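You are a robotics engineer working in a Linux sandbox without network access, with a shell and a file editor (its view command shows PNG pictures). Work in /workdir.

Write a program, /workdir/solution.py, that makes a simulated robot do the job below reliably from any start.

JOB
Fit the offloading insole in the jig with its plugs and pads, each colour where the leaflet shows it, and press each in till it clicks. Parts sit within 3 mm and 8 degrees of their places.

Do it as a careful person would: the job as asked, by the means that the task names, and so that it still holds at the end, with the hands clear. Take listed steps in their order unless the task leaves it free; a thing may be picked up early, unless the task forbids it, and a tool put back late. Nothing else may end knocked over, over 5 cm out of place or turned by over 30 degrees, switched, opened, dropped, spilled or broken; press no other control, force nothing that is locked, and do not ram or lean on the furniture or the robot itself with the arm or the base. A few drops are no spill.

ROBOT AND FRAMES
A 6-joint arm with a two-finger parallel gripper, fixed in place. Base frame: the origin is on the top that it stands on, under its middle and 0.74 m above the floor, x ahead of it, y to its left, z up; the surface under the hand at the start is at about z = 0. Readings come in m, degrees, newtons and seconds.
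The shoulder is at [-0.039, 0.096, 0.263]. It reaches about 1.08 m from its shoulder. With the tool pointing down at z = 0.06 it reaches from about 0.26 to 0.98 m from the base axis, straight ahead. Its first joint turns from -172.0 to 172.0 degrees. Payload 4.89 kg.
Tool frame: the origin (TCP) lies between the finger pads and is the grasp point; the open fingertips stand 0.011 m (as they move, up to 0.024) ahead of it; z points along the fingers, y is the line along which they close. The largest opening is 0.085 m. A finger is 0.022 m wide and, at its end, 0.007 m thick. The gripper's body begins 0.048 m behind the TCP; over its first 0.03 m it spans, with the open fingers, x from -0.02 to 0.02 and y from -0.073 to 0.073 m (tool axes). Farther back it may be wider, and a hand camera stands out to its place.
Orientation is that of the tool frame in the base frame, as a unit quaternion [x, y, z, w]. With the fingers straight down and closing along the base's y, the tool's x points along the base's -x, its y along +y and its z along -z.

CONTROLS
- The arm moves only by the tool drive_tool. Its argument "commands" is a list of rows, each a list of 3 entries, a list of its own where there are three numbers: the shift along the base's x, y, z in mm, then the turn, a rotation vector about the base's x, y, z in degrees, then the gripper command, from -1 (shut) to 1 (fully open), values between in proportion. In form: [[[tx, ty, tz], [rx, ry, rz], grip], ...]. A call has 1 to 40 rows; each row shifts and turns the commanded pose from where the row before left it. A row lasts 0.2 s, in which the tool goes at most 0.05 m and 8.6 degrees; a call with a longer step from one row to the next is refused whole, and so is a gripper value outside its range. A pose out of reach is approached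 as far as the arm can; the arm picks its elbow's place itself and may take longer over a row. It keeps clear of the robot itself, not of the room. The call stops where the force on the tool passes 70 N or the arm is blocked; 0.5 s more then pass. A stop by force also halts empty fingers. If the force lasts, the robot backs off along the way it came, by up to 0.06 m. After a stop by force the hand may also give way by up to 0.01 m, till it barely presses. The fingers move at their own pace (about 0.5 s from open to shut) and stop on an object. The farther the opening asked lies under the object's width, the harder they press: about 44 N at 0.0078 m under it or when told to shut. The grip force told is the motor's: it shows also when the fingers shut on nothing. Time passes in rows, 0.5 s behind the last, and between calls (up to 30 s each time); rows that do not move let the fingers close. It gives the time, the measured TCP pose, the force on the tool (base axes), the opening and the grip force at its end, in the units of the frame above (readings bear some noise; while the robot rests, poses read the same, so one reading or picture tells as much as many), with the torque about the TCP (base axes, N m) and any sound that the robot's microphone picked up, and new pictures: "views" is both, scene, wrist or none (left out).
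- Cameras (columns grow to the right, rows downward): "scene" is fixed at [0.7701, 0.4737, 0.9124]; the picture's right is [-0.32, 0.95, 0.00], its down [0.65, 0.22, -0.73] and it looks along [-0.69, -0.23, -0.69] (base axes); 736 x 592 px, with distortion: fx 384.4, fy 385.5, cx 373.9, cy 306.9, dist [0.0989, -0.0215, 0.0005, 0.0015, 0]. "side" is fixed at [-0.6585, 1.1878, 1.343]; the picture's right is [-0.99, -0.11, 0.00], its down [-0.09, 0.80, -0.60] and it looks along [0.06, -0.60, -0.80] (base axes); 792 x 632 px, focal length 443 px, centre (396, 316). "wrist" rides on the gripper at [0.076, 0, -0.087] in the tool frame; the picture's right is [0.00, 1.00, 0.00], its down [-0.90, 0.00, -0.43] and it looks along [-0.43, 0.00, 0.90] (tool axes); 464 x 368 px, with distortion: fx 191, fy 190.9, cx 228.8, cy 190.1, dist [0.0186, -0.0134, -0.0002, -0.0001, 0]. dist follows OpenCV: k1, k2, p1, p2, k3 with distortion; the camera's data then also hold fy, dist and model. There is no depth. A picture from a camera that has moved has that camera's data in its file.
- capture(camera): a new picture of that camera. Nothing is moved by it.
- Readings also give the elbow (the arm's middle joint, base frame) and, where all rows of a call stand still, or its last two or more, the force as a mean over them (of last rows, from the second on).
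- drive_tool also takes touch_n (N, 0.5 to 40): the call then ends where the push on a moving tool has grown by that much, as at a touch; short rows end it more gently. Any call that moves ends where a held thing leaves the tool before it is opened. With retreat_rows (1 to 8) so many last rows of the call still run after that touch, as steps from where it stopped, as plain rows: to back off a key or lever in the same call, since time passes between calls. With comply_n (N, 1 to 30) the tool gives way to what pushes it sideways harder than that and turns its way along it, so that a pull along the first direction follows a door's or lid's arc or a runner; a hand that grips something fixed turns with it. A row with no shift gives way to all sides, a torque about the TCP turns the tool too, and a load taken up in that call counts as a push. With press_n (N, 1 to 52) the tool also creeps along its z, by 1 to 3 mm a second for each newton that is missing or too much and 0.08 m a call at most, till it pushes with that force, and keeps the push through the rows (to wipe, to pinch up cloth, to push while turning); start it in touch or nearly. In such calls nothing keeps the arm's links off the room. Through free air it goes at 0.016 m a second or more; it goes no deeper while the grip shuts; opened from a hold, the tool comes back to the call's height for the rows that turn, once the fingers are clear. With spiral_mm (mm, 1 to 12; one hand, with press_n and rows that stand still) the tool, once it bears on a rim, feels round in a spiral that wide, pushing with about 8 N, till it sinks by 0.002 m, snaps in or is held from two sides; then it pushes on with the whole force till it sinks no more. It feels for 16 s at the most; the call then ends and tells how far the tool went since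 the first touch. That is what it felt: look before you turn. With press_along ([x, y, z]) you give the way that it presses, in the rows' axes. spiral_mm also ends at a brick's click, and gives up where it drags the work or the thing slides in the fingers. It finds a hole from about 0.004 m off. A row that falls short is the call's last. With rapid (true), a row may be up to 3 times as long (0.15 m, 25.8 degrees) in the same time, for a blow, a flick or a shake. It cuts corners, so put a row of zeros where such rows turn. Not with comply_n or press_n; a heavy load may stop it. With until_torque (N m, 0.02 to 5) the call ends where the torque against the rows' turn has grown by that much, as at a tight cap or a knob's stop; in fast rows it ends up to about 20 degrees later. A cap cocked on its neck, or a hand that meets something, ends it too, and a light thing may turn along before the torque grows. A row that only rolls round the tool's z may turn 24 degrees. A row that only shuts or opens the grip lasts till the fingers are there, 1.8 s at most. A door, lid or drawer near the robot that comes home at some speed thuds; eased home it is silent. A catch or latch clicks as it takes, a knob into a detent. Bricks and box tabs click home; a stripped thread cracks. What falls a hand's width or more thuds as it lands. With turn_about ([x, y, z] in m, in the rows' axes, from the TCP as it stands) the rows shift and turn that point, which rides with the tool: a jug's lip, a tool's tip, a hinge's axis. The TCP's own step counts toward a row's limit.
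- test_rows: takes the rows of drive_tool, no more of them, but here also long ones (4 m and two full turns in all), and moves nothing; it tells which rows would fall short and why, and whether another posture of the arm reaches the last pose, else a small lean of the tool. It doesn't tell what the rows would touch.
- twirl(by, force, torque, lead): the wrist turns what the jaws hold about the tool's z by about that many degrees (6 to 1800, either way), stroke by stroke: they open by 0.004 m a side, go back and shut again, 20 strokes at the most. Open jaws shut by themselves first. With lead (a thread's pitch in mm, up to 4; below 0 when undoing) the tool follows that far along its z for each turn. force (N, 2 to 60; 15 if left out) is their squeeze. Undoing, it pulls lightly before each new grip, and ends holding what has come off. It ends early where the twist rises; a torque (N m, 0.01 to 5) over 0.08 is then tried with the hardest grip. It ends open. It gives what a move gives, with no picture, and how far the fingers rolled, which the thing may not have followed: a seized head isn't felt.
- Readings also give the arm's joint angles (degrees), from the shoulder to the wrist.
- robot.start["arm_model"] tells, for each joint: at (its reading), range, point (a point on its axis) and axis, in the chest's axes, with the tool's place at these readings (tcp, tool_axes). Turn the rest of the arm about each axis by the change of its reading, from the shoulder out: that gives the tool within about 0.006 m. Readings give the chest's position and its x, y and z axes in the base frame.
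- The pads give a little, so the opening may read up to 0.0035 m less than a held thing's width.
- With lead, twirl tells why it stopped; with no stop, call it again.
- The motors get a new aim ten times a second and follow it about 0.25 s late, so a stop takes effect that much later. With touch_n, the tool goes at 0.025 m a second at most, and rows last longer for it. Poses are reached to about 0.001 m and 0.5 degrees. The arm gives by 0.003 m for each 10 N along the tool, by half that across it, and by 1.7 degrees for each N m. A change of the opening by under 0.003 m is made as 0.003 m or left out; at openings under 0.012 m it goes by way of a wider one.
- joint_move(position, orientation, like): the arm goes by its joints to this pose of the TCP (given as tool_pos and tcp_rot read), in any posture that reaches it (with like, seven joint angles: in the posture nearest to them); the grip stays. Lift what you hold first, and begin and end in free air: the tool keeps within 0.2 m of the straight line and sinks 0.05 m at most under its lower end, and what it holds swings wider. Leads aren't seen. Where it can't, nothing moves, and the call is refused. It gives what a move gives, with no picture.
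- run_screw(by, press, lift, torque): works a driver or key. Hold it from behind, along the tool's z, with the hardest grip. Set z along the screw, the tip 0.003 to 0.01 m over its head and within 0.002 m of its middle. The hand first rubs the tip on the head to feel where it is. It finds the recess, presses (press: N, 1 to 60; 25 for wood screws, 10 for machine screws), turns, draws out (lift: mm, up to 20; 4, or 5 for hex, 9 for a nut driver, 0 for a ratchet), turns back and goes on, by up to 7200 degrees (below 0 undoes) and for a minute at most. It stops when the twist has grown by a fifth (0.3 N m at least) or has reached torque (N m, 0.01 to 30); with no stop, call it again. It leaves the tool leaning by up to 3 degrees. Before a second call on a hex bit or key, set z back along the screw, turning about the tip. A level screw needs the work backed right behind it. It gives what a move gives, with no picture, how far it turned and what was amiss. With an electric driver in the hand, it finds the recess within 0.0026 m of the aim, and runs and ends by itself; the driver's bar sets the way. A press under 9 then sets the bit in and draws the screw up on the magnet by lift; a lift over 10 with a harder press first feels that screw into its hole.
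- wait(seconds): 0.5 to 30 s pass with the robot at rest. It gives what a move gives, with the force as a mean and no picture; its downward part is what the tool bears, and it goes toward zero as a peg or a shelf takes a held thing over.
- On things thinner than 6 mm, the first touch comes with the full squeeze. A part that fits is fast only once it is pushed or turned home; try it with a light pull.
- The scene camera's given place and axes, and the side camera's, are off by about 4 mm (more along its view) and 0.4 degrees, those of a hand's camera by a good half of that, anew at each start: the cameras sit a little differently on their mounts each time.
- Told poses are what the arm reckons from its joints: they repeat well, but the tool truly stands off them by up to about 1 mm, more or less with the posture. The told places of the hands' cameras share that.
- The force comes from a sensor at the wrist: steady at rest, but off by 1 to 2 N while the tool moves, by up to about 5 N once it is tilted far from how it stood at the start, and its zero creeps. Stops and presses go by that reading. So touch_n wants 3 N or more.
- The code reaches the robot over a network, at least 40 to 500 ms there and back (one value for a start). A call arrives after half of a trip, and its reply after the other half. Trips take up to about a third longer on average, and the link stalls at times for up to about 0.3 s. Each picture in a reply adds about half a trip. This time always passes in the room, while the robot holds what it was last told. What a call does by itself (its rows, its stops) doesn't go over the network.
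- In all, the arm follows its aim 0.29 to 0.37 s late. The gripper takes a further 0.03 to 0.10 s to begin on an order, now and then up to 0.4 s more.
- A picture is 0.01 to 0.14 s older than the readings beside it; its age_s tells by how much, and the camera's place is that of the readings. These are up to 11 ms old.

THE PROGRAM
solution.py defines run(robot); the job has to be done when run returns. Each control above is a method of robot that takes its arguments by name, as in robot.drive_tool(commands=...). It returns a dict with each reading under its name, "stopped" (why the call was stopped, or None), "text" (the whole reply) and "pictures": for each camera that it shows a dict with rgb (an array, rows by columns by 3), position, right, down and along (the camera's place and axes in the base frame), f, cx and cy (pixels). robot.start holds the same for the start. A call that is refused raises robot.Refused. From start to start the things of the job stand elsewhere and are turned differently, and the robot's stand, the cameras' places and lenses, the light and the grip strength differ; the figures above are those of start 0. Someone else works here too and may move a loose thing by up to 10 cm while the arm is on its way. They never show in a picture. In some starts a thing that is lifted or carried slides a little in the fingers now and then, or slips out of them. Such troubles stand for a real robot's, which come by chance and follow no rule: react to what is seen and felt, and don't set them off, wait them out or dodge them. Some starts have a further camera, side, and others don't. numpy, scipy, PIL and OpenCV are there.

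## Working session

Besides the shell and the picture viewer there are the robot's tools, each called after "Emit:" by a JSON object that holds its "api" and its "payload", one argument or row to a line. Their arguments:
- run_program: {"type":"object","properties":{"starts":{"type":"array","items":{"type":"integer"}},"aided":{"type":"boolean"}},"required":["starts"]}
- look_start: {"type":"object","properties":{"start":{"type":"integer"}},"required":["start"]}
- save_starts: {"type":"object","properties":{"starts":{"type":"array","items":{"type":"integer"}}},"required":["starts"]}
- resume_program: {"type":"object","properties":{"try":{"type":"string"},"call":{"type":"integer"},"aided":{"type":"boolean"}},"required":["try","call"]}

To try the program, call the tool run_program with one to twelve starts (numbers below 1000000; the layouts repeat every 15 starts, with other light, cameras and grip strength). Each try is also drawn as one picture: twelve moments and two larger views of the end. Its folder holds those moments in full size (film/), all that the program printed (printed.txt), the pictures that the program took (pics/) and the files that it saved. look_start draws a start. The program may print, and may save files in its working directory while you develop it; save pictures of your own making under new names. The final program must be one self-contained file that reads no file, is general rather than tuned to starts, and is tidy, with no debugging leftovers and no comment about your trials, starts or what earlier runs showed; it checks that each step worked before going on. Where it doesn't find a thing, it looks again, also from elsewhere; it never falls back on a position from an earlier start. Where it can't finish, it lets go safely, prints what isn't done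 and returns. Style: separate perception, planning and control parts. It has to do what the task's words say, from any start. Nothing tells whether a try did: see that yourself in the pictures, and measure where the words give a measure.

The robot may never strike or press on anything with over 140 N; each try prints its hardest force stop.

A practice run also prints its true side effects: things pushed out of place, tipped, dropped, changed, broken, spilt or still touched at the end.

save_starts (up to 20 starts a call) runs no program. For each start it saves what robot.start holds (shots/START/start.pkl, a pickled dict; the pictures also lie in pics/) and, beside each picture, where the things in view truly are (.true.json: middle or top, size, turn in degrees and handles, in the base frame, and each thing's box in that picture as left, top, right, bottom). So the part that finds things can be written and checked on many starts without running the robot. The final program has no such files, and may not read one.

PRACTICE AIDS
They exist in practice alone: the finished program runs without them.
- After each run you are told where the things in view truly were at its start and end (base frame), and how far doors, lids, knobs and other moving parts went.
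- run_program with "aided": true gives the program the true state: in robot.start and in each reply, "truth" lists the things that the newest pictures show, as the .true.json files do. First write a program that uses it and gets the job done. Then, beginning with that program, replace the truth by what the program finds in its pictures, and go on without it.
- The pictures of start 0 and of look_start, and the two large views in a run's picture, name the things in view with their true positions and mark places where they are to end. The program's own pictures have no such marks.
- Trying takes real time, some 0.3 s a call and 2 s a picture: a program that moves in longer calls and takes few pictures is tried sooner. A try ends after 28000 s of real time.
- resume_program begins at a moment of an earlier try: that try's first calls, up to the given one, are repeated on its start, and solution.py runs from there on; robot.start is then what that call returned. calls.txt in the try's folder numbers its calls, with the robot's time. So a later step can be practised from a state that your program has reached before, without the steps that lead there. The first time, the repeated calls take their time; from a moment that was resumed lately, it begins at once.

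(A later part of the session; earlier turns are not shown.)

```bash
cd /workdir && cat src/24_insole.py src/26_leaflet.py src/28_parts.py
```

```text
# ======================================================================================
# Perception: the insole and the hand camera's mount
# ======================================================================================

def search_insole(view, around=(0.25, 0.0), reach=0.9, cell=4 * MM):
    """The best match of the insole on its jig anywhere round a point: its score and its pose."""
    grid = raster(np.subtract(around, reach), np.add(around, reach), cell, INSOLE_TOP)
    shade, in_sight = view.look_up(grid, np.log(cv2.GaussianBlur(view.rgb[..., 0], (0, 0), 0.6) + 10), cv2.INTER_LINEAR)
    if not in_sight.any():
        return 0.0, Pose()
    shade = cv2.GaussianBlur(np.where(in_sight, shade - np.median(shade[in_sight]), 0), (0, 0), 0.7)
    half = int(0.2 / cell)
    fine = np.zeros((8 * half + 1,) * 2, np.float32)
    for polygon, value in [(JIG * [1.06, 1.15], 3), (JIG, 2), (INSOLE_EDGE, 3)] + [(s.rim, 1.2) for s in SOCKETS]:
        paint(fine, polygon, -half * cell, cell / 4, value)
    area, pattern = (cv2.GaussianBlur(layer, (0, 0), 3)[::4, ::4] for layer in (np.float32(fine > 0), fine))
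    pattern = pattern - area * pattern.sum() / area.sum()
    best = (0.0, Pose())
    for yaw in range(0, 360, 5):
        spin = cv2.getRotationMatrix2D((half, half), -yaw, 1)
        weights, template = (cv2.warpAffine(layer, spin, area.shape) for layer in (area, pattern))
        total, squares = (cv2.filter2D(layer, -1, weights) for layer in (shade, shade * shade))
        spread = np.maximum(squares - total * total / area.sum(), 0) + 0.01 * area.sum()
        score = cv2.filter2D(shade, -1, template) / np.sqrt(spread * (pattern * pattern).sum())
        at = np.unravel_index(score.argmax(), score.shape)
        if score[at] > best[0]:
            best = (float(score[at]), level(grid[at], yaw))
    return best


def edge_samples(polygon, spacing):
    """Points on the sides of a polygon in the insole's top, clear of its corners, and their tangents."""
    points, tangents = [], []
    for a, b in zip(polygon, np.roll(polygon, -1, axis=0)):
        length = np.linalg.norm(b - a)
        count = max(1, int((length - 2 * MM) / spacing))
        for t in (np.arange(count) - (count - 1) / 2) * spacing / length + 0.5:
            points.append(a + (b - a) * t)
            tangents.append((b - a) / length)
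    return at_height(np.array(points), 0), at_height(np.array(tangents), 0)


def fit_insole(view, guess, sigmas, empty=SOCKETS, hidden=None, reaches=(5, 2.5, 1.5)):
    """Fits the insole's edge and the rims of its empty pockets; also tells the share that matched."""
    samples = [edge_samples(INSOLE_EDGE[::-1], 2.5 * MM)] + [edge_samples(s.rim, 1.5 * MM) for s in empty]
    points, tangents = (np.vstack(column) for column in zip(*samples))
    grey = view.rgb @ np.array([0.15, 0.25, 0.6], np.float32)
    fit = Fit(guess, 9.0, np.zeros((6, 6)))
    for reach in reaches:
        pixels = view.project(fit.pose(points))
        along = unit(view.project(fit.pose(points + 0.1 * MM * tangents)) - pixels)
        normals = np.c_[-along[:, 1], along[:, 0]]
        offset, found = nearest_rise(view, grey, pixels, normals, reach)
        visible = view.inside(pixels, 4)
        if hidden is not None:
            visible &= view.sample(pixels, hidden, cv2.INTER_NEAREST) == 0
        use = found & visible
        if use.sum() < 25:
            return fit, 0.0
        edges = (pixels + offset[:, None] * normals)[use]

        def errors(pose):
            places = pose(points[use])
            return (((edges - view.project(places)) * normals[use]).sum(axis=1) / 0.15,
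                    pixel_slope(view, places, normals[use], pose.p) / 0.15)
        fit = fit_pose(errors, fit.pose, belief(sigmas), 6, guess)
    return fit, float((np.abs(errors(fit.pose)[0]) < 4).sum() / visible.sum())


def nearest_rise(view, grey, pixels, normals, reach):
    """Offsets along the normals to the nearest strong step from dark to light."""
    steps = np.arange(-reach - 0.75, reach + 0.76, 0.25)
    profile = view.sample(pixels[:, None] + steps[None, :, None] * normals[:, None], grey)
    rise, at, rows = profile[:, 4:] - profile[:, :-4], steps[2:-2], np.arange(len(pixels))
    peak = (rise[:, 1:-1] >= rise[:, :-2]) & (rise[:, 1:-1] > rise[:, 2:])
    k = 1 + np.argmax(peak * rise[:, 1:-1] * np.exp(-0.5 * (at[1:-1] / reach) ** 2), axis=1)
    before, top, after = rise[rows, k - 1], rise[rows, k], rise[rows, k + 1]
    offset = at[k] + 0.25 * np.clip((before - after) / (2 * (before - 2 * top + after) - 1e-6), -1, 1)
    return offset, peak[rows, k - 1] & (top > 6)


def calibrate(views, fits, insole):
    """The hand camera's offset from its told pose, and the insole's pose, from several sightings."""
    seen = [view.camera.inv() @ fit.pose for view, fit in zip(views, fits)]
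    wobble = np.diag(np.square([0.12, 0.12, 0.12, 0.03, 0.03, 0.03]))
    roots = [np.linalg.cholesky(np.linalg.inv(np.linalg.inv(fit.information + 1e-3 * np.eye(6)) + wobble)).T
             for fit in fits]
    flat = level([*insole.p[:2], INSOLE_TOP], insole.yaw)

    def residuals(x):
        offset, pose = Pose().nudged(x[:6]), flat.nudged(x[6:])
        gaps = [root @ (view.told @ offset @ relative).step_from(pose)
                for view, relative, root in zip(views, seen, roots)]
        return np.concatenate(gaps + [x / [3, 3, 3, 0.3, 0.3, 0.3, 50, 50, 0.5, 0.1, 0.1, 20]])
    x = least_squares(residuals, np.zeros(12), loss="soft_l1", f_scale=2.0).x
    return Pose().nudged(x[:6]), flat.nudged(x[6:])


def insole_colour(views, insole):
    """The insole's colour in this light, from pixels that are not overexposed where there are any."""
    spots = insole(MM * np.array([(x, y, 0) for x, y in (
        (-134, 0), (-108, 27), (-108, -27), (-80, 0), (-76, 20), (-50, -2), (-30, -5), (0, -12), (0, 22),
        (20, 30), (20, -30), (42, 28), (85, 30), (88, 15), (115, 0), (130, 10), (72, -34))]))
    samples = [view.look_up(spots, cv2.blur(view.rgb, (3, 3))) for view in views]
    colours = np.vstack([values[in_sight] for values, in_sight in samples])
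    usable = colours[colours.max(axis=1) <= max(246, np.percentile(colours.max(axis=1), 15))]
    return np.median(usable / usable[:, 1:2], axis=0) * np.median(colours[:, 1])


# ======================================================================================
# Perception: the leaflet
# ======================================================================================

def on_plan(place):
    """Where the leaflet's view from above shows a place of the insole, in the leaflet's frame."""
    return SHEET(PLAN_ORIGIN + PLAN_SCALE * np.array([place[0], place[1], 0]))


def leaflet_solid(leaflet):
    top = SHEET([0, LEAFLET_HEIGHT / SHEET.R[2, 1], 0])
    side = [(0, 0), (LEAFLET_DEPTH, 0), (top[1], top[2]), (LEAFLET_DEPTH, top[2])]
    return leaflet([(x, y, z) for x in (-LEAFLET_WIDTH / 2, LEAFLET_WIDTH / 2) for y, z in side])


def locate_leaflet(view, palette, guess):
    """The leaflet's pose from the coloured pads in its view from above, or None."""
    marks = []
    for socket in SOCKETS:
        if socket.shape is not HEXAGON:
            colour = next(name for name, shape in SHAPE_OF.items() if shape is socket.shape)
            spot = on_plan(socket.place + socket.shape.centroid[:2])
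            blobs = find_blobs(view, palette, colour, view.hand_mask())
            if blobs:
                marks.append((spot, view.on_plane([blob.pixel for blob in blobs], spot[2])))
    if len(marks) < 4:
        return None
    spots = np.array([spot for spot, _ in marks])
    best, least = None, 1.5 * MM
    for anchor in marks[0][1]:
        pose = Pose(guess.R, anchor - guess.R @ spots[0])
        seen = np.array([min(places, key=lambda p: np.linalg.norm(p - pose(spot))) for spot, places in marks])
        for use in itertools.combinations(range(len(marks)), 4):
            model, image = spots[list(use)], seen[list(use)]
            spin = np.vdot((model - model.mean(axis=0))[:, :2] @ [1, 1j], (image - image.mean(axis=0))[:, :2] @ [1, 1j])
            R = turn("z", np.angle(spin, deg=True))
            pose = Pose(R, image.mean(axis=0) - R @ model.mean(axis=0))
            gap = np.linalg.norm(pose(model) - image, axis=1).max()
            if gap < least and np.linalg.norm(pose.p - guess.p) < 0.12 and abs(wrap(pose.yaw - guess.yaw)) < 9:
                best, least = pose, gap
    return best


def read_colours(view, palette, leaflet):
    """The colour that the leaflet shows in each socket, or None if one of them is unclear."""
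    colours = {}
    for socket in SOCKETS:
        choices = [name for name, shape in SHAPE_OF.items() if shape is socket.shape]
        if len(choices) > 1:
            pixel = view.project(leaflet(on_plan(socket.place)))
            tint = np.log((view.sample(pixel, cv2.GaussianBlur(view.rgb, (0, 0), 0.8))[0] + 2) / palette.white)
            gap = {name: np.linalg.norm(tint[[0, 2]] - tint[1] - TINTS[name][:2]) for name in choices}
            choices.sort(key=gap.get)
            if gap[choices[0]] > 0.75 * gap[choices[1]]:
                return None
        colours[socket] = choices[0]
    return colours


# ======================================================================================
# Perception: loose parts
# ======================================================================================

LYING_HEIGHT = 0.013


@dataclass(eq=False)
class Sighting:
    """A patch that may be a loose part; doubt grows as its size departs from the part's."""
    colour: str
    position: np.ndarray
    doubt: float = 0.0
    blob: Blob = None


def well_seen(view, points):
    """Whether points appear clear of the hand, near enough and steeply enough to tell a part."""
    sight = points - view.camera.p
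    distance = np.linalg.norm(sight, axis=-1)
    return view.look_up(points, view.rgb)[1] & (distance < 0.5) & (-sight[..., 2] > 0.6 * distance)


def sight_parts(view, palette, hidden):
    sightings = []
    for colour, shape in SHAPE_OF.items():
        for blob in find_blobs(view, palette, colour, hidden):
            position = view.on_plane([blob.pixel], LYING_HEIGHT)[0]
            sight = position - view.camera.p
            facing = unit(sight) @ view.camera.R[:, 2]
            size = blob.area * (sight @ sight) * facing ** 3 / view.focal.prod() / shape.area
            span = np.linalg.norm(view.on_plane(blob.hull, LYING_HEIGHT) - position, axis=1).max()
            if 0.25 < size < 2.4 and span < 1.5 * shape.radius + 5 * MM and well_seen(view, position[None])[0]:
                sightings.append(Sighting(colour, position, abs(np.log(size)), blob))
    return sightings


def triangulate(blobs):
    """The point nearest to the lines of sight of some blobs."""
    weight, pull = 1e-3 * np.outer(UP, UP), 1e-3 * LYING_HEIGHT * UP
    for blob in blobs:
        ray = blob.view.rays([blob.pixel])[0]
        across = np.eye(3) - np.outer(ray, ray)
        weight, pull = weight + across, pull + across @ blob.view.camera.p
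    return np.linalg.solve(weight, pull)


def resting_ways(shape):
    """Rough attitudes, each with its turn about the vertical left open: upright first."""
    bearings = np.arange(0, 360 / shape.symmetry, 30 if shape.flat_top else 90)
    tilts = (35, 90) if shape.flat_top else (30, 90, 155)
    ways = [np.eye(3)] + [turn("x", tilt) @ turn("z", b) for tilt in tilts for b in bearings]
    if shape.flat_top:
        return ways
    return [way @ shortest_turn(shape.long_axis, [1, 0, 0]) for way in ways + [turn("x", 180)]]


def fit_part(shape, outlines):
    """The pose that explains a part's outlines best, however it lies, and its mismatch."""
    middle = triangulate([outline.blob for outline in outlines])
    free = belief([30, 30, 30, 60, 60, 60])

    def posed(R):
        return Pose(R, middle - R @ (shape.centroid + [0, 0, shape.height / 2]))

    def roughness(pose):
        return sum(np.abs(outline.errors(shape, pose)[0] * outline.sigma).mean() for outline in outlines)

    fits = []
    for way in resting_ways(shape):
        start = min((posed(turn("z", yaw) @ way) for yaw in range(0, 360, 20)), key=roughness)
        fits.append(fit_shape(shape, outlines, start, free, 8))
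    fits.sort(key=lambda fit: fit.misfit)
    poses = [fit_shape(shape, outlines, fit.pose, free, 20).pose for fit in fits[:3]]
    poses.append(fit_shape(shape, outlines, shape.overturned(poses[0]), free, 20).pose)
    pose = min(poses, key=lambda pose: mismatch(shape, outlines, pose))
    if shape.flat_top and pose.tilt > 90:
        pose = shape.overturned(pose)
    if pose.tilt < 0.6 * np.degrees(np.arcsin(BOARD_TOP / 2 / shape.radius)):
        pose = settle(shape, outlines, pose)
    return pose, mismatch(shape, outlines, pose)


def nearest_floor(height):
    return min((0, BOARD_TOP, JIG_TOP, INSOLE_TOP), key=lambda floor: abs(floor - height))


def mismatch(shape, outlines, pose):
    """How badly a pose suits the outlines, each allowed a small shift, and the surface below."""
    leeway = belief([0.5, 0.5, 0.5, 0.1, 0.1, 0.1])
    misfit = np.mean([fit_shape(shape, [outline], pose, leeway, 4).misfit for outline in outlines])
    lowest = pose(shape.points)[:, 2].min()
    return misfit + min(0.15 * ((lowest - nearest_floor(lowest)) / MM) ** 2, 0.6) + 0.05 * (pose.tilt > 120)


def settle(shape, outlines, pose):
    """Refits a part that lies flat, drawn towards the height of the nearest surface."""
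    floor = nearest_floor(pose.p[2])
    pose = fit_shape(shape, outlines, level([*pose.p[:2], floor], pose.yaw), belief([30, 30, 30, 0.01, 0.01, 60])).pose
    return level(pose.p + UP * np.clip(floor - pose.p[2], -MM, MM) / 2, pose.yaw)


def right_way_up(shape, pose, outline):
    """Evidence (above 0: for) that a flat-topped part has its ends as in the pose and not swapped.

    The underside's chamfer is twice as wide as the top's bevel, which shows in the shading
    across each edge that faces the camera.
    """
    view = outline.view
    pose = fit_shape(shape, [outline], pose, belief([1, 1, 1, 1, 1, 2])).pose
    steps = np.arange(-2.5, 12, 0.5)
    profiles = []
    for (a, b), (z, end) in itertools.product(zip(shape.outline, np.roll(shape.outline, -1, axis=0)),
                                              ((shape.WALL_TOP, 1), (shape.LEAD_IN, -1))):
        rim = at_height(np.linspace(a, b, 12)[2:-2], z)
        outward = np.r_[unit([b[1] - a[1], a[0] - b[0]]), 0]
        if unit(view.camera.p - pose(rim[4])) @ pose.R @ unit(outward + end * UP) < 0.45:
            continue
        pixels = view.project(pose(rim))
        along = unit(pixels[-1] - pixels[0])
        across = (view.project(pose(rim + (end * UP - outward) * MM)) - pixels).mean(axis=0)
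        across -= (across @ along) * along
        widths = np.linalg.norm(across) / MM * np.array([shape.BEVEL, shape.LEAD_IN])[::end]
        if widths.max() > 2.5:
            at = steps[steps < widths.max() + 3]
            profile = view.sample(pixels[:, None] + at[:, None] * unit(across)).mean(axis=0)
            profiles.append((at, profile, widths))
    if not profiles:
        return 0.0
    errors = np.array([[[band_error(at, profile, width, blur) for width in widths]
                        for at, profile, widths in profiles] for blur in (0.6, 0.8, 1.05, 1.35)])
    kept, swapped = errors.sum(axis=1).min(axis=0) + 10 * len(profiles)
    return float(np.log(swapped / kept))


def band_error(at, profile, width, blur):
    """What is left of a profile after fitting a blurred band of this width between two surfaces."""
    errors = []
    for shift in (-0.4, -0.2, 0, 0.2, 0.4):
        edges = [0.5 + 0.5 * np.tanh(0.85 * (at - shift - place) / blur) for place in (0, width)]
        terms = np.stack([np.ones_like(at), at, *edges], axis=1)
        errors.append(np.square(profile - terms @ np.linalg.lstsq(terms, profile, rcond=None)[0]).sum())
    return min(errors)


def rim_mask(view, insole):
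    """The pixels on or next to the insole's edge and the rims of its pockets."""
    mask = view.fill([])
    for polygon in [INSOLE_EDGE] + [socket.rim for socket in SOCKETS]:
        cv2.polylines(mask, [np.int32(np.round(view.project(insole(at_height(polygon, 0)))))], True, 1, 4)
    return mask


def fit_held(view, shape, hold, clutter=0):
    """A held part's pose in the tool's frame from its outline, or None if it isn't about as expected."""
    hidden, expected = view.hand_mask(1) | clutter, view.tool @ hold
    prior = belief([1.2, 0.5, 0.2, 0.2, 0.4, 2.5], view.tool.R)
    best, most = None, 5
    for shift in (0, -1.5 * MM, 1.5 * MM):
        pose, matched = expected.shifted(shift * view.tool.R[:, 0]), 0
        for _ in range(3):
            hull = cv2.convexHull(np.float32(view.project(pose(shape.points))))[:, 0]
            outline = Outline(Blob(view, "", hull.mean(axis=0), 0.0, hull), hidden)
            if len(outline.points) <= 5:
                break
            pose = fit_shape(shape, [outline], pose, prior, 8, expected).pose
            error, slope = outline.errors(shape, pose)
            endways = np.abs(slope[:, :3] @ view.tool.R[:, 0]) > np.abs(slope[:, :3] @ view.tool.R[:, 1]) / 2
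            matched = np.sum(endways & (np.abs(error * outline.sigma) < 0.6))
        if matched > most:
            best, most = view.tool.inv() @ pose, matched + 2
    return best


class Terrain:
    """The heights round a part: table, boards, the jig and other parts, but not the part itself."""

    REACH, CELL, CLUTTER = 0.09, 1 * MM, 0.04

    def __init__(self, target, others, palette, insole, centre):
        view = target.blob.view
        self.low = centre[:2] - self.REACH
        grid = raster(self.low, centre[:2] + self.REACH, self.CELL, BOARD_TOP)
        labels, known = view.look_up(grid, palette.label(view))
        bare = labels == palette.index("table")
        known &= bare | (labels == palette.index("wood"))
        known &= view.look_up(grid, view.fill([view.on_plane(target.blob.hull, LYING_HEIGHT)], 2))[0] == 0
        known = ndimage.binary_erosion(known & bare) | ndimage.binary_erosion(known & ~bare)
        nearest = ndimage.distance_transform_edt(~known, return_distances=False, return_indices=True)
        heights = np.float32(np.where(bare[tuple(nearest)], 0, BOARD_TOP))
        paint(heights, insole(at_height(JIG, 0)), self.low, self.CELL, JIG_TOP)
        paint(heights, insole(at_height(INSOLE_EDGE * [1.06, 1.15], 0)), self.low, self.CELL, INSOLE_TOP)
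        for blob in (other.blob for other in others if other.blob):
            paint(heights, blob.view.on_plane(blob.hull, LYING_HEIGHT), self.low, self.CELL, self.CLUTTER)
        self.heights = cv2.dilate(heights, cv2.getStructuringElement(cv2.MORPH_ELLIPSE, (5, 5)))

    def under(self, points):
        cells = np.clip(np.round((points[..., :2] - self.low) / self.CELL).astype(int), 0, min(self.heights.shape) - 1)
        return self.heights[cells[..., 1], cells[..., 0]]


@dataclass
class Part:
    """A loose part as measured from close by."""
    colour: str
    shape: Shape
    pose: Pose
    terrain: Terrain
    way_up_known: bool

    @property
    def position(self):
        return self.pose(self.shape.centre)

    @property
    def upright(self):
        return self.way_up_known and self.pose.tilt < 1


def free_spots(view, palette, insole):
    """Points with bare table or bare board all round them, where a part can be put down."""
    disc = raster([-0.05, -0.05], [0.051, 0.051], 0.01)
    disc = disc[np.linalg.norm(disc, axis=-1) < 0.052]
    places = [(x, 0.14, 0, "table") for x in (-0.1, -0.05, 0, 0.05, 0.1)]
    places += [(side * x, y, BOARD_TOP, "wood") for side in (-1, 1) for x in (0.25, 0.31, 0.37)
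               for y in (-0.04, 0.01, 0.06, 0.11)]
    spots = []
    for x, y, z, surface in places:
        spot = insole([x, y, z - INSOLE_TOP])
        labels, in_sight = view.look_up(spot + disc, palette.label(view))
        if in_sight.all() and np.mean(labels == palette.index(surface)) > 0.85:
            spots.append(spot)
    return spots


def find_heaps(view, palette, insole):
    """Posts (x, y, radius, height) that cover the cloth lying behind the boards."""
    cell = 0.01
    grid = insole(raster([-0.7, 0.2], [0.7, 0.5], cell, 0.01))
    cloth = view.look_up(grid, palette.mask(view, "blue"))[0] & well_seen(view, grid)
    cloth = ndimage.binary_opening(ndimage.binary_closing(cloth, np.ones((3, 3))), np.ones((4, 4)))
    heights = np.minimum(0.02 + 1.5 * cell * ndimage.distance_transform_edt(cloth), 0.11)
    posts = np.dstack([grid[..., :2], np.full(cloth.shape, cell), heights])
    return posts[::2, ::2][cloth[::2, ::2]]
```

```bash
cd /workdir && cat src/30_reach.py src/32_grasp.py
```

```text
# ======================================================================================
# Planning: reach, clearance and routes
# ======================================================================================

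@dataclass(frozen=True)
class Stance:
    """The wrist's posture and the jaws' opening. The flipped wrist reaches nearer to the base."""
    flipped: bool
    opening: float = REST_OPENING


class Kinematics:
    """The arm with its elbow up; the link lengths come from the robot's own model."""

    def __init__(self, start):
        model = start["arm_model"]
        point, axis = np.array(model["point"]), np.array(model["axis"])
        tcp, tool_z = np.array(model["tcp"]), np.array(model["tool_axes"])[2]
        self.origin = point[0] + start["chest position"]
        self.limits = np.array(model["range"])[[0, 1, 3, 4, 5, 6]]
        self.limits[2, 0] += 6
        self.upper_arm = np.linalg.norm(np.cross(point[3] - point[1], axis[1]))
        self.forearm = np.linalg.norm(np.cross(point[4] - point[3], axis[1]))
        self.hand = (tcp - point[5]) @ tool_z
        self.wrist = abs((point[5] - tcp) @ axis[5])
        self.offset = (point[5] - point[0]) @ axis[1]

    def solve(self, tool, flipped):
        """The six joint angles and the links' corners for a tool pose; None if out of reach."""
        z, sign = tool.R[:, 2], -1 if flipped else 1
        hub = tool.p - self.hand * z - self.origin
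        radius = np.hypot(hub[0], hub[1])
        if radius < self.offset + 0.02:
            return None
        pan = np.arctan2(hub[1], hub[0]) - np.arcsin(self.offset / radius)
        out, side = np.array([np.cos(pan), np.sin(pan), 0]), np.array([-np.sin(pan), np.cos(pan), 0])
        back = sign * unit(out * z[2] - UP * (out @ z))
        knuckle = hub + self.wrist * back
        r, h = knuckle @ out, knuckle[2]
        cosine = (r * r + h * h - self.upper_arm ** 2 - self.forearm ** 2) / (2 * self.upper_arm * self.forearm)
        if abs(cosine) > 1 or abs(z @ side) > 0.93:
            return None
        bend = np.arccos(cosine)
        lift = np.arctan2(r, h) - np.arctan2(self.forearm * np.sin(bend), self.upper_arm + self.forearm * cosine)
        pitch = lift + bend - np.arctan2(back[2], -back @ out)
        roll = np.arctan2(-tool.R[:, 1] @ back, tool.R[:, 0] @ back)
        angles = np.degrees([pan, lift, bend, pitch, sign * np.arccos(z @ side), roll])
        angles[3] = self.limits[3].mean() + wrap(angles[3] - self.limits[3].mean())
        elbow, shoulder = self.upper_arm * (np.sin(lift) * out + np.cos(lift) * UP), self.offset * side
        return angles, self.origin + np.array([shoulder, shoulder + elbow, elbow, knuckle - shoulder, knuckle, hub])


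def box_distance(points, low, high):
    out = np.maximum(np.subtract(low, points), np.subtract(points, high))
    return np.linalg.norm(np.maximum(out, 0), axis=-1) + np.minimum(out.max(axis=-1), 0)


def segment_distance(points, a, b):
    a, b = np.asarray(a, float), np.asarray(b, float)
    t = np.clip((points - a) @ (b - a) / ((b - a) @ (b - a)), 0, 1)
    return np.linalg.norm(points - a - t[:, None] * (b - a), axis=-1)


def chain(a, b, count, radius):
    """Balls (x, y, z, radius) along a link."""
    return np.c_[np.linspace(a, b, count), np.full(count, radius)]


HAND_BALLS = np.array([
    (0, 0, -0.21, 0.045), (0, 0, -0.17, 0.043), (0, 0, -0.135, 0.041), (0, 0, -0.105, 0.04), (0, 0, -0.07, 0.026),
    (0, 0.047, -0.065, 0.026), (0, -0.047, -0.065, 0.026), (0, 0.05, -0.035, 0.02), (0, -0.05, -0.035, 0.02),
    (0.082, 0, -0.1, 0.027), (0.055, 0, -0.125, 0.025)])


def finger_corners(opening):
    tip = fingertip_reach(opening)
    return np.array([(x * FINGER_WIDTH / 2, side * (opening / 2 + y), tip - z) for x in (-1, 1) for side in (-1, 1)
                     for y, z in ((0, 0), (FINGER_THICKNESS, 0), (0.014, 0.012), (0.018, 0.03))])


class Room:
    """What the arm has to keep clear of, and routes that do."""

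    MARGIN = 0.012
    TRAVEL_HEIGHT = 0.075

    def __init__(self, kinematics):
        self.kinematics = kinematics
        self.insole = None
        self.leaflet = None
        self.leaflet_play = 0.0
        self.heaps = np.zeros((0, 4))
        self.parts = np.zeros((0, 4))
        self.random = np.random.default_rng(1)

    def wall_distance(self, points):
        """Distances from the tall things: the robot's stand with its mast, and the leaflet."""
        distance = np.minimum.reduce([
            box_distance(points, [-0.125, -0.217, 0.068], [0.152, 0.127, 0.1]),
            box_distance(points, [-0.11, -0.2, 0], [0.13, 0.11, 0.1]),
            segment_distance(points, [-0.085, -0.17, 0.1], [-0.085, -0.17, 1.1]) - 0.03])
        if self.leaflet is None:
            return distance
        local, half = self.leaflet.inv()(points), LEAFLET_WIDTH / 2 + 2 * self.leaflet_play
        stand = box_distance(local, [-half, 0, 0], [half, LEAFLET_DEPTH, LEAFLET_HEIGHT])
        return np.minimum(distance, np.maximum(stand, local @ SHEET.R[:, 2]) - self.leaflet_play)

    def ground_distance(self, points):
        """Distances from the low things: boards, jig, cloth and loose parts."""
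        distance = points[:, 2] - BOARD_TOP
        if self.insole is not None:
            jig = box_distance(self.insole.inv()(points), [*JIG[0], -INSOLE_TOP], [*JIG[2], 0.008])
            distance = np.minimum(distance, jig)
        posts = np.vstack([self.heaps, self.parts])
        if len(posts):
            aside = np.linalg.norm(points[:, None, :2] - posts[:, :2], axis=-1) - posts[:, 2]
            above = points[:, 2:] - posts[:, 3]
            distance = np.minimum(distance, np.hypot(np.maximum(aside, 0), np.maximum(above, 0)).min(axis=1))
        return distance

    def clearance(self, tool, stance, working=False):
        """The least gap of the arm at a pose; fingers at work are let down among the low things."""
        solution = self.kinematics.solve(tool, stance.flipped)
        if solution is None:
            return -1.0
        angles, corner = solution
        limits, origin = self.kinematics.limits, self.kinematics.origin
        hand = np.c_[tool(HAND_BALLS[:, :3]), HAND_BALLS[:, 3]]
        wrist = np.vstack([chain(corner[3], corner[4], 4, 0.055), chain(corner[4], corner[5], 3, 0.055), hand])
        body = np.vstack([chain(corner[0], corner[1], 8, 0.06), chain(corner[2], corner[3], 9, 0.045), wrist])
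        whole = np.vstack([body, np.pad(tool(finger_corners(stance.opening)), ((0, 0), (0, 1)))])
        low, column = body if working else whole, (origin - 0.16 * UP, origin + 0.02 * UP)
        return min(
            2 * MM * (np.minimum(angles - limits[:, 0], limits[:, 1] - angles).min() - 3),
            (self.wall_distance(whole[:, :3]) - whole[:, 3]).min(),
            (self.ground_distance(low[:, :3]) - low[:, 3]).min(),
            (segment_distance(wrist[:, :3], *column) - 0.065 - wrist[:, 3]).min(),
            (segment_distance(hand[:, :3], *column) - 0.085 - hand[:, 3]).min(),
            (segment_distance(wrist[:, :3], origin, corner[0]) - 0.065 - wrist[:, 3]).min(),
            (segment_distance(wrist[:, :3], corner[0], corner[1]) - 0.05 - wrist[:, 3]).min(),
            (segment_distance(hand[2:, :3], corner[2], corner[3]) - 0.045 - hand[2:, 3]).min())

    def postures_at(self, point):
        """The wrist postures in which the hand, pointing down and with some room to turn, gets there."""
        return [flipped for flipped in (False, True) if sum(
            self.clearance(Pose(hand_down(yaw), [*point[:2], z]), Stance(flipped), working=True) > self.MARGIN
            for yaw in range(0, 360, 30) for z in (0.045, 0.08)) >= 6]

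    def in_line_of_sight(self, eye, point):
        return self.wall_distance(np.linspace(eye, point, 16)[:-2]).min() > 0.006

    def coordinates(self, tool, flipped):
        """Position, heading (counted on through full turns, as the last joint winds) and lean."""
        lean = shortest_turn(-UP, tool.R[:, 2])
        heading = Pose(lean.T @ tool.R @ FINGERS_DOWN).yaw
        solution = self.kinematics.solve(tool, flipped)
        if solution is not None:
            wound = solution[0][0] - solution[0][5] + 180 * flipped
            heading = wound + wrap(heading - wound)
        return np.r_[tool.p, heading, rotvec(lean)[:2]]

    def routes(self, start, goal, stance):
        """Lists of tool poses, a row apart, that lead clear of everything to the goal; plain ones first."""
        a, b = self.coordinates(start, stance.flipped), self.coordinates(goal, stance.flipped)
        ends = [(pose.p, max(self.clearance(pose, stance), -0.02) - 2 * MM) for pose in (start, goal)]

        def clear(coordinates):
            pose = pose_at(coordinates)
            need = min(self.MARGIN, *(gap + 0.15 * np.linalg.norm(pose.p - end) for end, gap in ends))
            return self.clearance(pose, stance) > need

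        plain = self.detours(a, b, start.R[:, 2], goal.R[:, 2])
        for corners in itertools.chain(plain, (self.explore(a, b, clear) for _ in range(3))):
            if corners is None:
                return
            path = [point for first, second in zip(corners, corners[1:]) for point in leg(first, second)]
            if all(map(clear, path[::3])) and all(map(clear, path)):
                yield [pose_at(point) for point in path]

    def explore(self, a, b, clear):
        """Corners from a to b, found by growing a random tree from each end till they meet; or None."""
        trees = [[[a]], [[b]]]

        def grow(tree, aim):
            branch = min(tree, key=lambda corners: np.linalg.norm((corners[-1] - aim) / ROW))
            reached = list(itertools.takewhile(clear, leg(branch[-1], aim)))
            if reached:
                tree.append(branch + reached[-1:])
            return branch + reached[-1:]

        for attempt in range(400):
            one, other = trees[attempt % 2], trees[1 - attempt % 2]
            aim = one[self.random.integers(len(one))][-1] + self.random.normal(size=6) * [0.08, 0.08, 0.06, 30, 10, 10]
            aim[2], aim[4:] = np.clip(aim[2], self.TRAVEL_HEIGHT, 0.4), np.clip(aim[4:], -40, 40)
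            out = grow(one, aim)
            back = grow(other, out[-1])
            if np.allclose(out[-1], back[-1]):
                return straightened((out + back[-2::-1])[::-1 if attempt % 2 else 1], clear)
        return None

    def detours(self, a, b, a_axis, b_axis):
        """Corner lists from a to b: straight, then raised, drawn back, or swung round the base."""
        if np.linalg.norm(a[:3] - b[:3]) < 0.14 or min(a[2], b[2]) > self.TRAVEL_HEIGHT:
            yield [a, b]
        centre = self.kinematics.origin[:2]
        for height, back, radius in itertools.product((self.TRAVEL_HEIGHT, 0.13, 0.2, 0.36), (0, 0.09),
                                                      (None, 0.33, 0.45)):
            first, last = a - np.r_[back * a_axis, 0, 0, 0], b - np.r_[back * b_axis, 0, 0, 0]
            up, down = first.copy(), last.copy()
            up[2], down[2] = max(first[2], height), max(last[2], height)
            between = np.linspace(up, down, 5 if radius else 0)
            if radius:
                bearings = np.linspace(*(np.arctan2(*(end[:2] - centre)[::-1]) for end in (up, down)), 5)
                between[:, :2] = centre + radius * np.c_[np.cos(bearings), np.sin(bearings)]
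            yield [a, first, up, *between, down, last, b]

    def flip_places(self, tool):
        """Poses with room all round for turning the wrist over, the handiest first."""
        places = []
        for bearing, radius in itertools.product(range(-110, 120, 10), (0.34, 0.4)):
            point = self.kinematics.origin * [1, 1, 0] + turn("z", bearing) @ [radius, 0, 0.18]
            place = Pose(hand_down(bearing + 70), point)
            if self.insole.inv()(point)[1] < 0.1 and all(
                    self.clearance(place, Stance(flipped)) > self.MARGIN for flipped in (False, True)):
                room = min(self.wall_distance(point[None] + 0.05 * UP)[0], 0.3)
                places.append((0.15 * np.linalg.norm(point - tool.p) - room, place))
        return [place for _, place in sorted(places, key=lambda entry: entry[0])]


ROW = np.array([0.04, 0.04, 0.04, 7.5, 7.5, 7.5])


def pose_at(coordinates):
    return Pose(from_rotvec([*coordinates[4:], 0]) @ hand_down(coordinates[3]), coordinates[:3])


def leg(a, b):
    """Coordinates a row apart from a to b."""
    d = (b - a) / ROW
    rows = max(np.linalg.norm(d[:3]), abs(d[3]) + np.hypot(d[4], d[5]))
    return np.linspace(a, b, int(np.ceil(rows - 1e-3)) + 1)[1:]


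def straightened(corners, clear):
    """The corners without those that a clear straight leg cuts off."""
    kept = [0]
    while kept[-1] < len(corners) - 1:
        onward = range(len(corners) - 1, kept[-1] + 1, -1)
        kept.append(next((k for k in onward if all(map(clear, leg(corners[kept[-1]], corners[k])))), kept[-1] + 1))
    return [corners[k] for k in kept]


def viewpoints(point, distance, slant, mount, heading, firm_heading=False, taken=()):
    """Tool poses that show a point above the fingers in the picture, with their costs.

    The line of sight should be slant degrees off the vertical and unlike those already taken.
    """
    options = []
    for swing, tilt, side in itertools.product(range(-150, 181, 30), range(-30, 46, 15), (-32, 0, 32)):
        R = hand_down(heading + swing) @ turn("y", -tilt)
        sight = R @ mount.R @ unit([np.tan(np.radians(side)), -0.4, 1])
        cost = abs(angle_between(sight, -UP) - slant) / 6 + abs(tilt) / 25
        cost += abs(swing) / 15 + abs(side) / 16 if firm_heading else abs(swing) / 70
        cost += sum(max(0.0, 45 - angle_between(sight, other)) / 6 for other in taken)
        for stretch in (1, 1.2, 1.5, 2):
            tool = Pose(R, point - sight * distance * stretch - R @ mount.p)
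            options.append((cost + 9 * np.log(stretch), tool))
    return options


# ======================================================================================
# Planning: grasps
# ======================================================================================

APPROACH = 0.03
HOVER = 0.016
FITTING_BITE = 1 * MM


@dataclass
class Grip:
    """Two opposite places on a part's wall; a firm grip has a jaw flat on a side."""
    across: np.ndarray
    middle: np.ndarray
    width: float
    firm: bool

    def tool(self, roll=0, offset=0.0, bite=0.0):
        """The tool in the part's frame, rolled about the jaws' line, its tips a bite past the middle."""
        z = turn(self.across, roll) @ -UP
        x = np.cross(self.across, z)
        return Pose(np.c_[x, self.across, z], self.middle - offset * x + (bite - fingertip_reach(self.width)) * z)


@functools.lru_cache(maxsize=None)
def grips_of(shape):
    sides = np.roll(shape.outline, -1, axis=0) - shape.outline
    normals = np.round(np.degrees(np.arctan2(-sides[:, 0], sides[:, 1])), 2)
    grips = []
    for bearing in np.unique(np.r_[normals, normals + 180, np.arange(0, 360, 15)] % 360):
        along, across, _ = turn("z", bearing - 90).T
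        t, s = shape.outline @ along[:2], shape.outline @ across[:2]
        faces = [t[s > s.max() - 0.05 * MM], t[s < s.min() + 0.05 * MM]]
        low, high = max(face.min() for face in faces), min(face.max() for face in faces)
        firm = low < high + 0.5 * MM and max(map(len, faces)) > 1
        if low - high < min(0.012, 0.35 * np.ptp(s)):
            slack = max(0.0, 5 * MM - abs(high - low) / 2) if firm else 0.0
            at = (low + high) / 2 + np.clip(shape.centroid @ along - (low + high) / 2, -slack, slack)
            grips.append(Grip(across, at * along + (s.max() + s.min()) / 2 * across + shape.centre, np.ptp(s), firm))
    return grips


def free_gap(terrain, tool, width, bites=(0.0,)):
    """For each further advance of the tool, the widest room beside the part that the fingers have."""
    gaps = np.zeros(len(bites))
    for gap in (2.5 * MM, 5 * MM):
        section = [(y, 0) for y in np.linspace(0, gap + FINGER_THICKNESS, 5)] + [(gap + 0.014, 0.012), (0, 0.015)]
        skin = np.array([(x, side * (width / 2 + y), fingertip_reach(width) - z) for y, z in section
                         for x in np.linspace(-FINGER_WIDTH / 2, FINGER_WIDTH / 2, 5) for side in (-1, 1)])
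        points = tool(skin) + np.multiply.outer(bites, tool.R[:, 2])[:, None]
        gaps[(points[..., 2] - terrain.under(points)).min(axis=1) > 1 * MM] = gap
    return gaps


def backed_off(tool, distance=APPROACH):
    return tool.shifted(-distance * tool.R[:, 2])


@dataclass
class Plan:
    """Where to take a part and where to bring it; hold is the part's pose in the tool's frame."""
    pick: Pose
    drop: Pose
    hold: Pose
    width: float
    stance: Stance


def workable(room, tool, stance):
    return all(room.clearance(pose, stance, working=True) > 3 * MM for pose in (tool, backed_off(tool)))


def routable(room, plan, tool_now, flipped_now):
    """Whether clear routes lead to a plan's pick and on to its drop."""
    start = tool_now if plan.stance.flipped == flipped_now else room.flip_places(tool_now)[0]
    stops = [start, backed_off(plan.pick), plan.drop.shifted(APPROACH * UP)]
    return all(next(room.routes(a, b, plan.stance), None) is not None for a, b in zip(stops, stops[1:]))


def untried(pick, tried):
    return all(np.linalg.norm(pick.step_from(other) / [1, 1, 1, 2, 2, 2]) > 12 for other in tried)


def plan_fitting(part, socket, room, tool_now, flipped, tried):
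    """A straight grip from above on an upright part that also reaches its socket, or None."""
    mouth, narrowest = socket.mouth(room.insole), min(grip.width for grip in grips_of(part.shape))
    heading = lambda tool: room.coordinates(tool, flipped)[3]
    options = []
    for grip in grips_of(part.shape):
        grasp = grip.tool(bite=FITTING_BITE)
        pick = part.pose @ grasp
        gap = free_gap(part.terrain, pick, grip.width)[0]
        stance = Stance(flipped, grip.width + 2 * gap)
        if grip.firm and grip.width < 1.12 * narrowest and gap and untried(pick, tried) and workable(room, pick, stance):
            for equivalent in part.shape.equivalents():
                drop = mouth @ equivalent @ grasp
                behind_camera = np.linalg.norm((drop([0.08, 0, 0]) - room.insole.p)[:2])
                cost = (abs(heading(pick) - heading(tool_now)) / 200 + abs(heading(drop) - heading(pick)) / 100
                        + behind_camera / 0.08 + (grip.width - narrowest - gap) / MM)
                options.append((cost, Plan(pick, drop, (equivalent @ grasp).inv() @ equivalent, grip.width, stance)))
    options.sort(key=lambda option: option[0])
    return next((plan for _, plan in options
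                 if workable(room, plan.drop, plan.stance) and routable(room, plan, tool_now, flipped)), None)


def best_release(shape, hold, width):
    """The tool's tilt that leaves a held part most nearly upright: cost, tilt and the tool's height."""
    tilts = np.arange(-60, 26, 5)
    ups = -np.c_[np.sin(np.radians(tilts)), np.zeros(len(tilts)), np.cos(np.radians(tilts))]
    lean = np.degrees(np.arccos(np.clip(ups @ hold.R[:, 2], -1, 1)))
    heights = hold(shape.points) @ ups.T
    lowest = np.minimum(heights.min(axis=0), (finger_corners(width) @ ups.T).min(axis=0) - MM)
    fall = heights.min(axis=0) - lowest
    on_long_side = np.ptp(heights, axis=0) < 1.3 * min(grip.width for grip in grips_of(shape))
    outcome = np.minimum.reduce([np.where(lean < 32, lean / 10, 99),
                                 np.where(on_long_side, 12 + np.abs(lean - 85) / 5, 99), 24 + (180 - lean) / 8])
    costs = outcome + fall / (1.5 * MM) + 99 * (fall > 5 * MM) + np.abs(tilts) / 40
    k = np.argmin(costs)
    return costs[k], tilts[k], -lowest[k]


def awkward_grasps(part):
    """Grasps on a part however it lies, each with the best way to put it down; the best first."""
    bites = np.arange(4, -3.1, -1) * MM
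    contact = np.linspace(-4.5, 4.5, 10) * MM
    options = []
    for grip, roll in itertools.product(grips_of(part.shape), range(-180, 180, 10)):
        axes = (part.pose @ grip.tool(roll)).R
        dip, cant, lean = (angle_between(axis, UP) - rest for axis, rest in zip(axes.T, (90, 90, 180)))
        cant, lean = abs(cant), abs(lean)
        if lean > 62 or cant > 38 or dip > 35:
            continue
        for offset in (-6 * MM, -3 * MM, 0, 3 * MM, 6 * MM):
            gaps = np.minimum(free_gap(part.terrain, part.pose @ grip.tool(roll, offset), grip.width, bites),
                              (MAX_OPENING - grip.width) / 2)
            for k in np.flatnonzero(gaps)[:3:2]:
                grasp = grip.tool(roll, offset, bites[k])
                line = grasp.inv()(grip.middle + np.outer(contact, UP))
                held = np.sum((np.abs(line[:, 0]) < FINGER_WIDTH / 2) & (line[:, 2] < fingertip_reach(grip.width)))
                if held >= 2:
                    cost, tilt, height = best_release(part.shape, grasp.inv(), grip.width)
                    cost += (max(0, 7 - held) * 0.8 + max(0, 2 - bites[k] / MM) * 0.6 + lean / 40 + cant / 15
                             + 1.0 * (not grip.firm) + abs(offset) / 0.012 + (5 * MM - gaps[k]) / 0.002)
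                    options.append((cost, grasp, grip.width, gaps[k], tilt, height))
    return sorted((option for option in options if option[0] < 90), key=lambda option: option[0])


def plan_release(room, spots, hold, shape, tilt, height, tool_now, stance):
    """The tool pose that puts a held part down on the first of the spots that it can reach."""
    heading = room.coordinates(tool_now, stance.flipped)[3]
    for spot, swing in itertools.product(spots, sorted(range(-150, 181, 30), key=abs)):
        R = hand_down(heading + swing) @ turn("y", -tilt)
        drop = Pose(R, spot - R @ hold(shape.centre) * [1, 1, 0] + height * UP)
        if room.clearance(drop, stance, working=True) > 6 * MM and workable(room, drop, stance):
            return drop
    return None


def plan_moving(part, room, spots, tool_now, flipped_now, tried):
    """A plan that brings a part to a free spot, as nearly upright as one grip can; or None."""
    options = [(option[0] + 2.5 * (flipped != flipped_now), flipped, *option[1:])
               for option in awkward_grasps(part) for flipped in (False, True)]
    for _, flipped, grasp, width, gap, tilt, height in sorted(options, key=lambda option: option[0]):
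        pick, stance = part.pose @ grasp, Stance(flipped, width + 2 * gap)
        if untried(pick, tried) and workable(room, pick, stance):
            drop = plan_release(room, spots[flipped], grasp.inv(), part.shape, tilt, height, pick, stance)
            plan = Plan(pick, drop, grasp.inv(), width, stance)
            if drop is not None and routable(room, plan, tool_now, flipped_now):
                return plan
    return None
```

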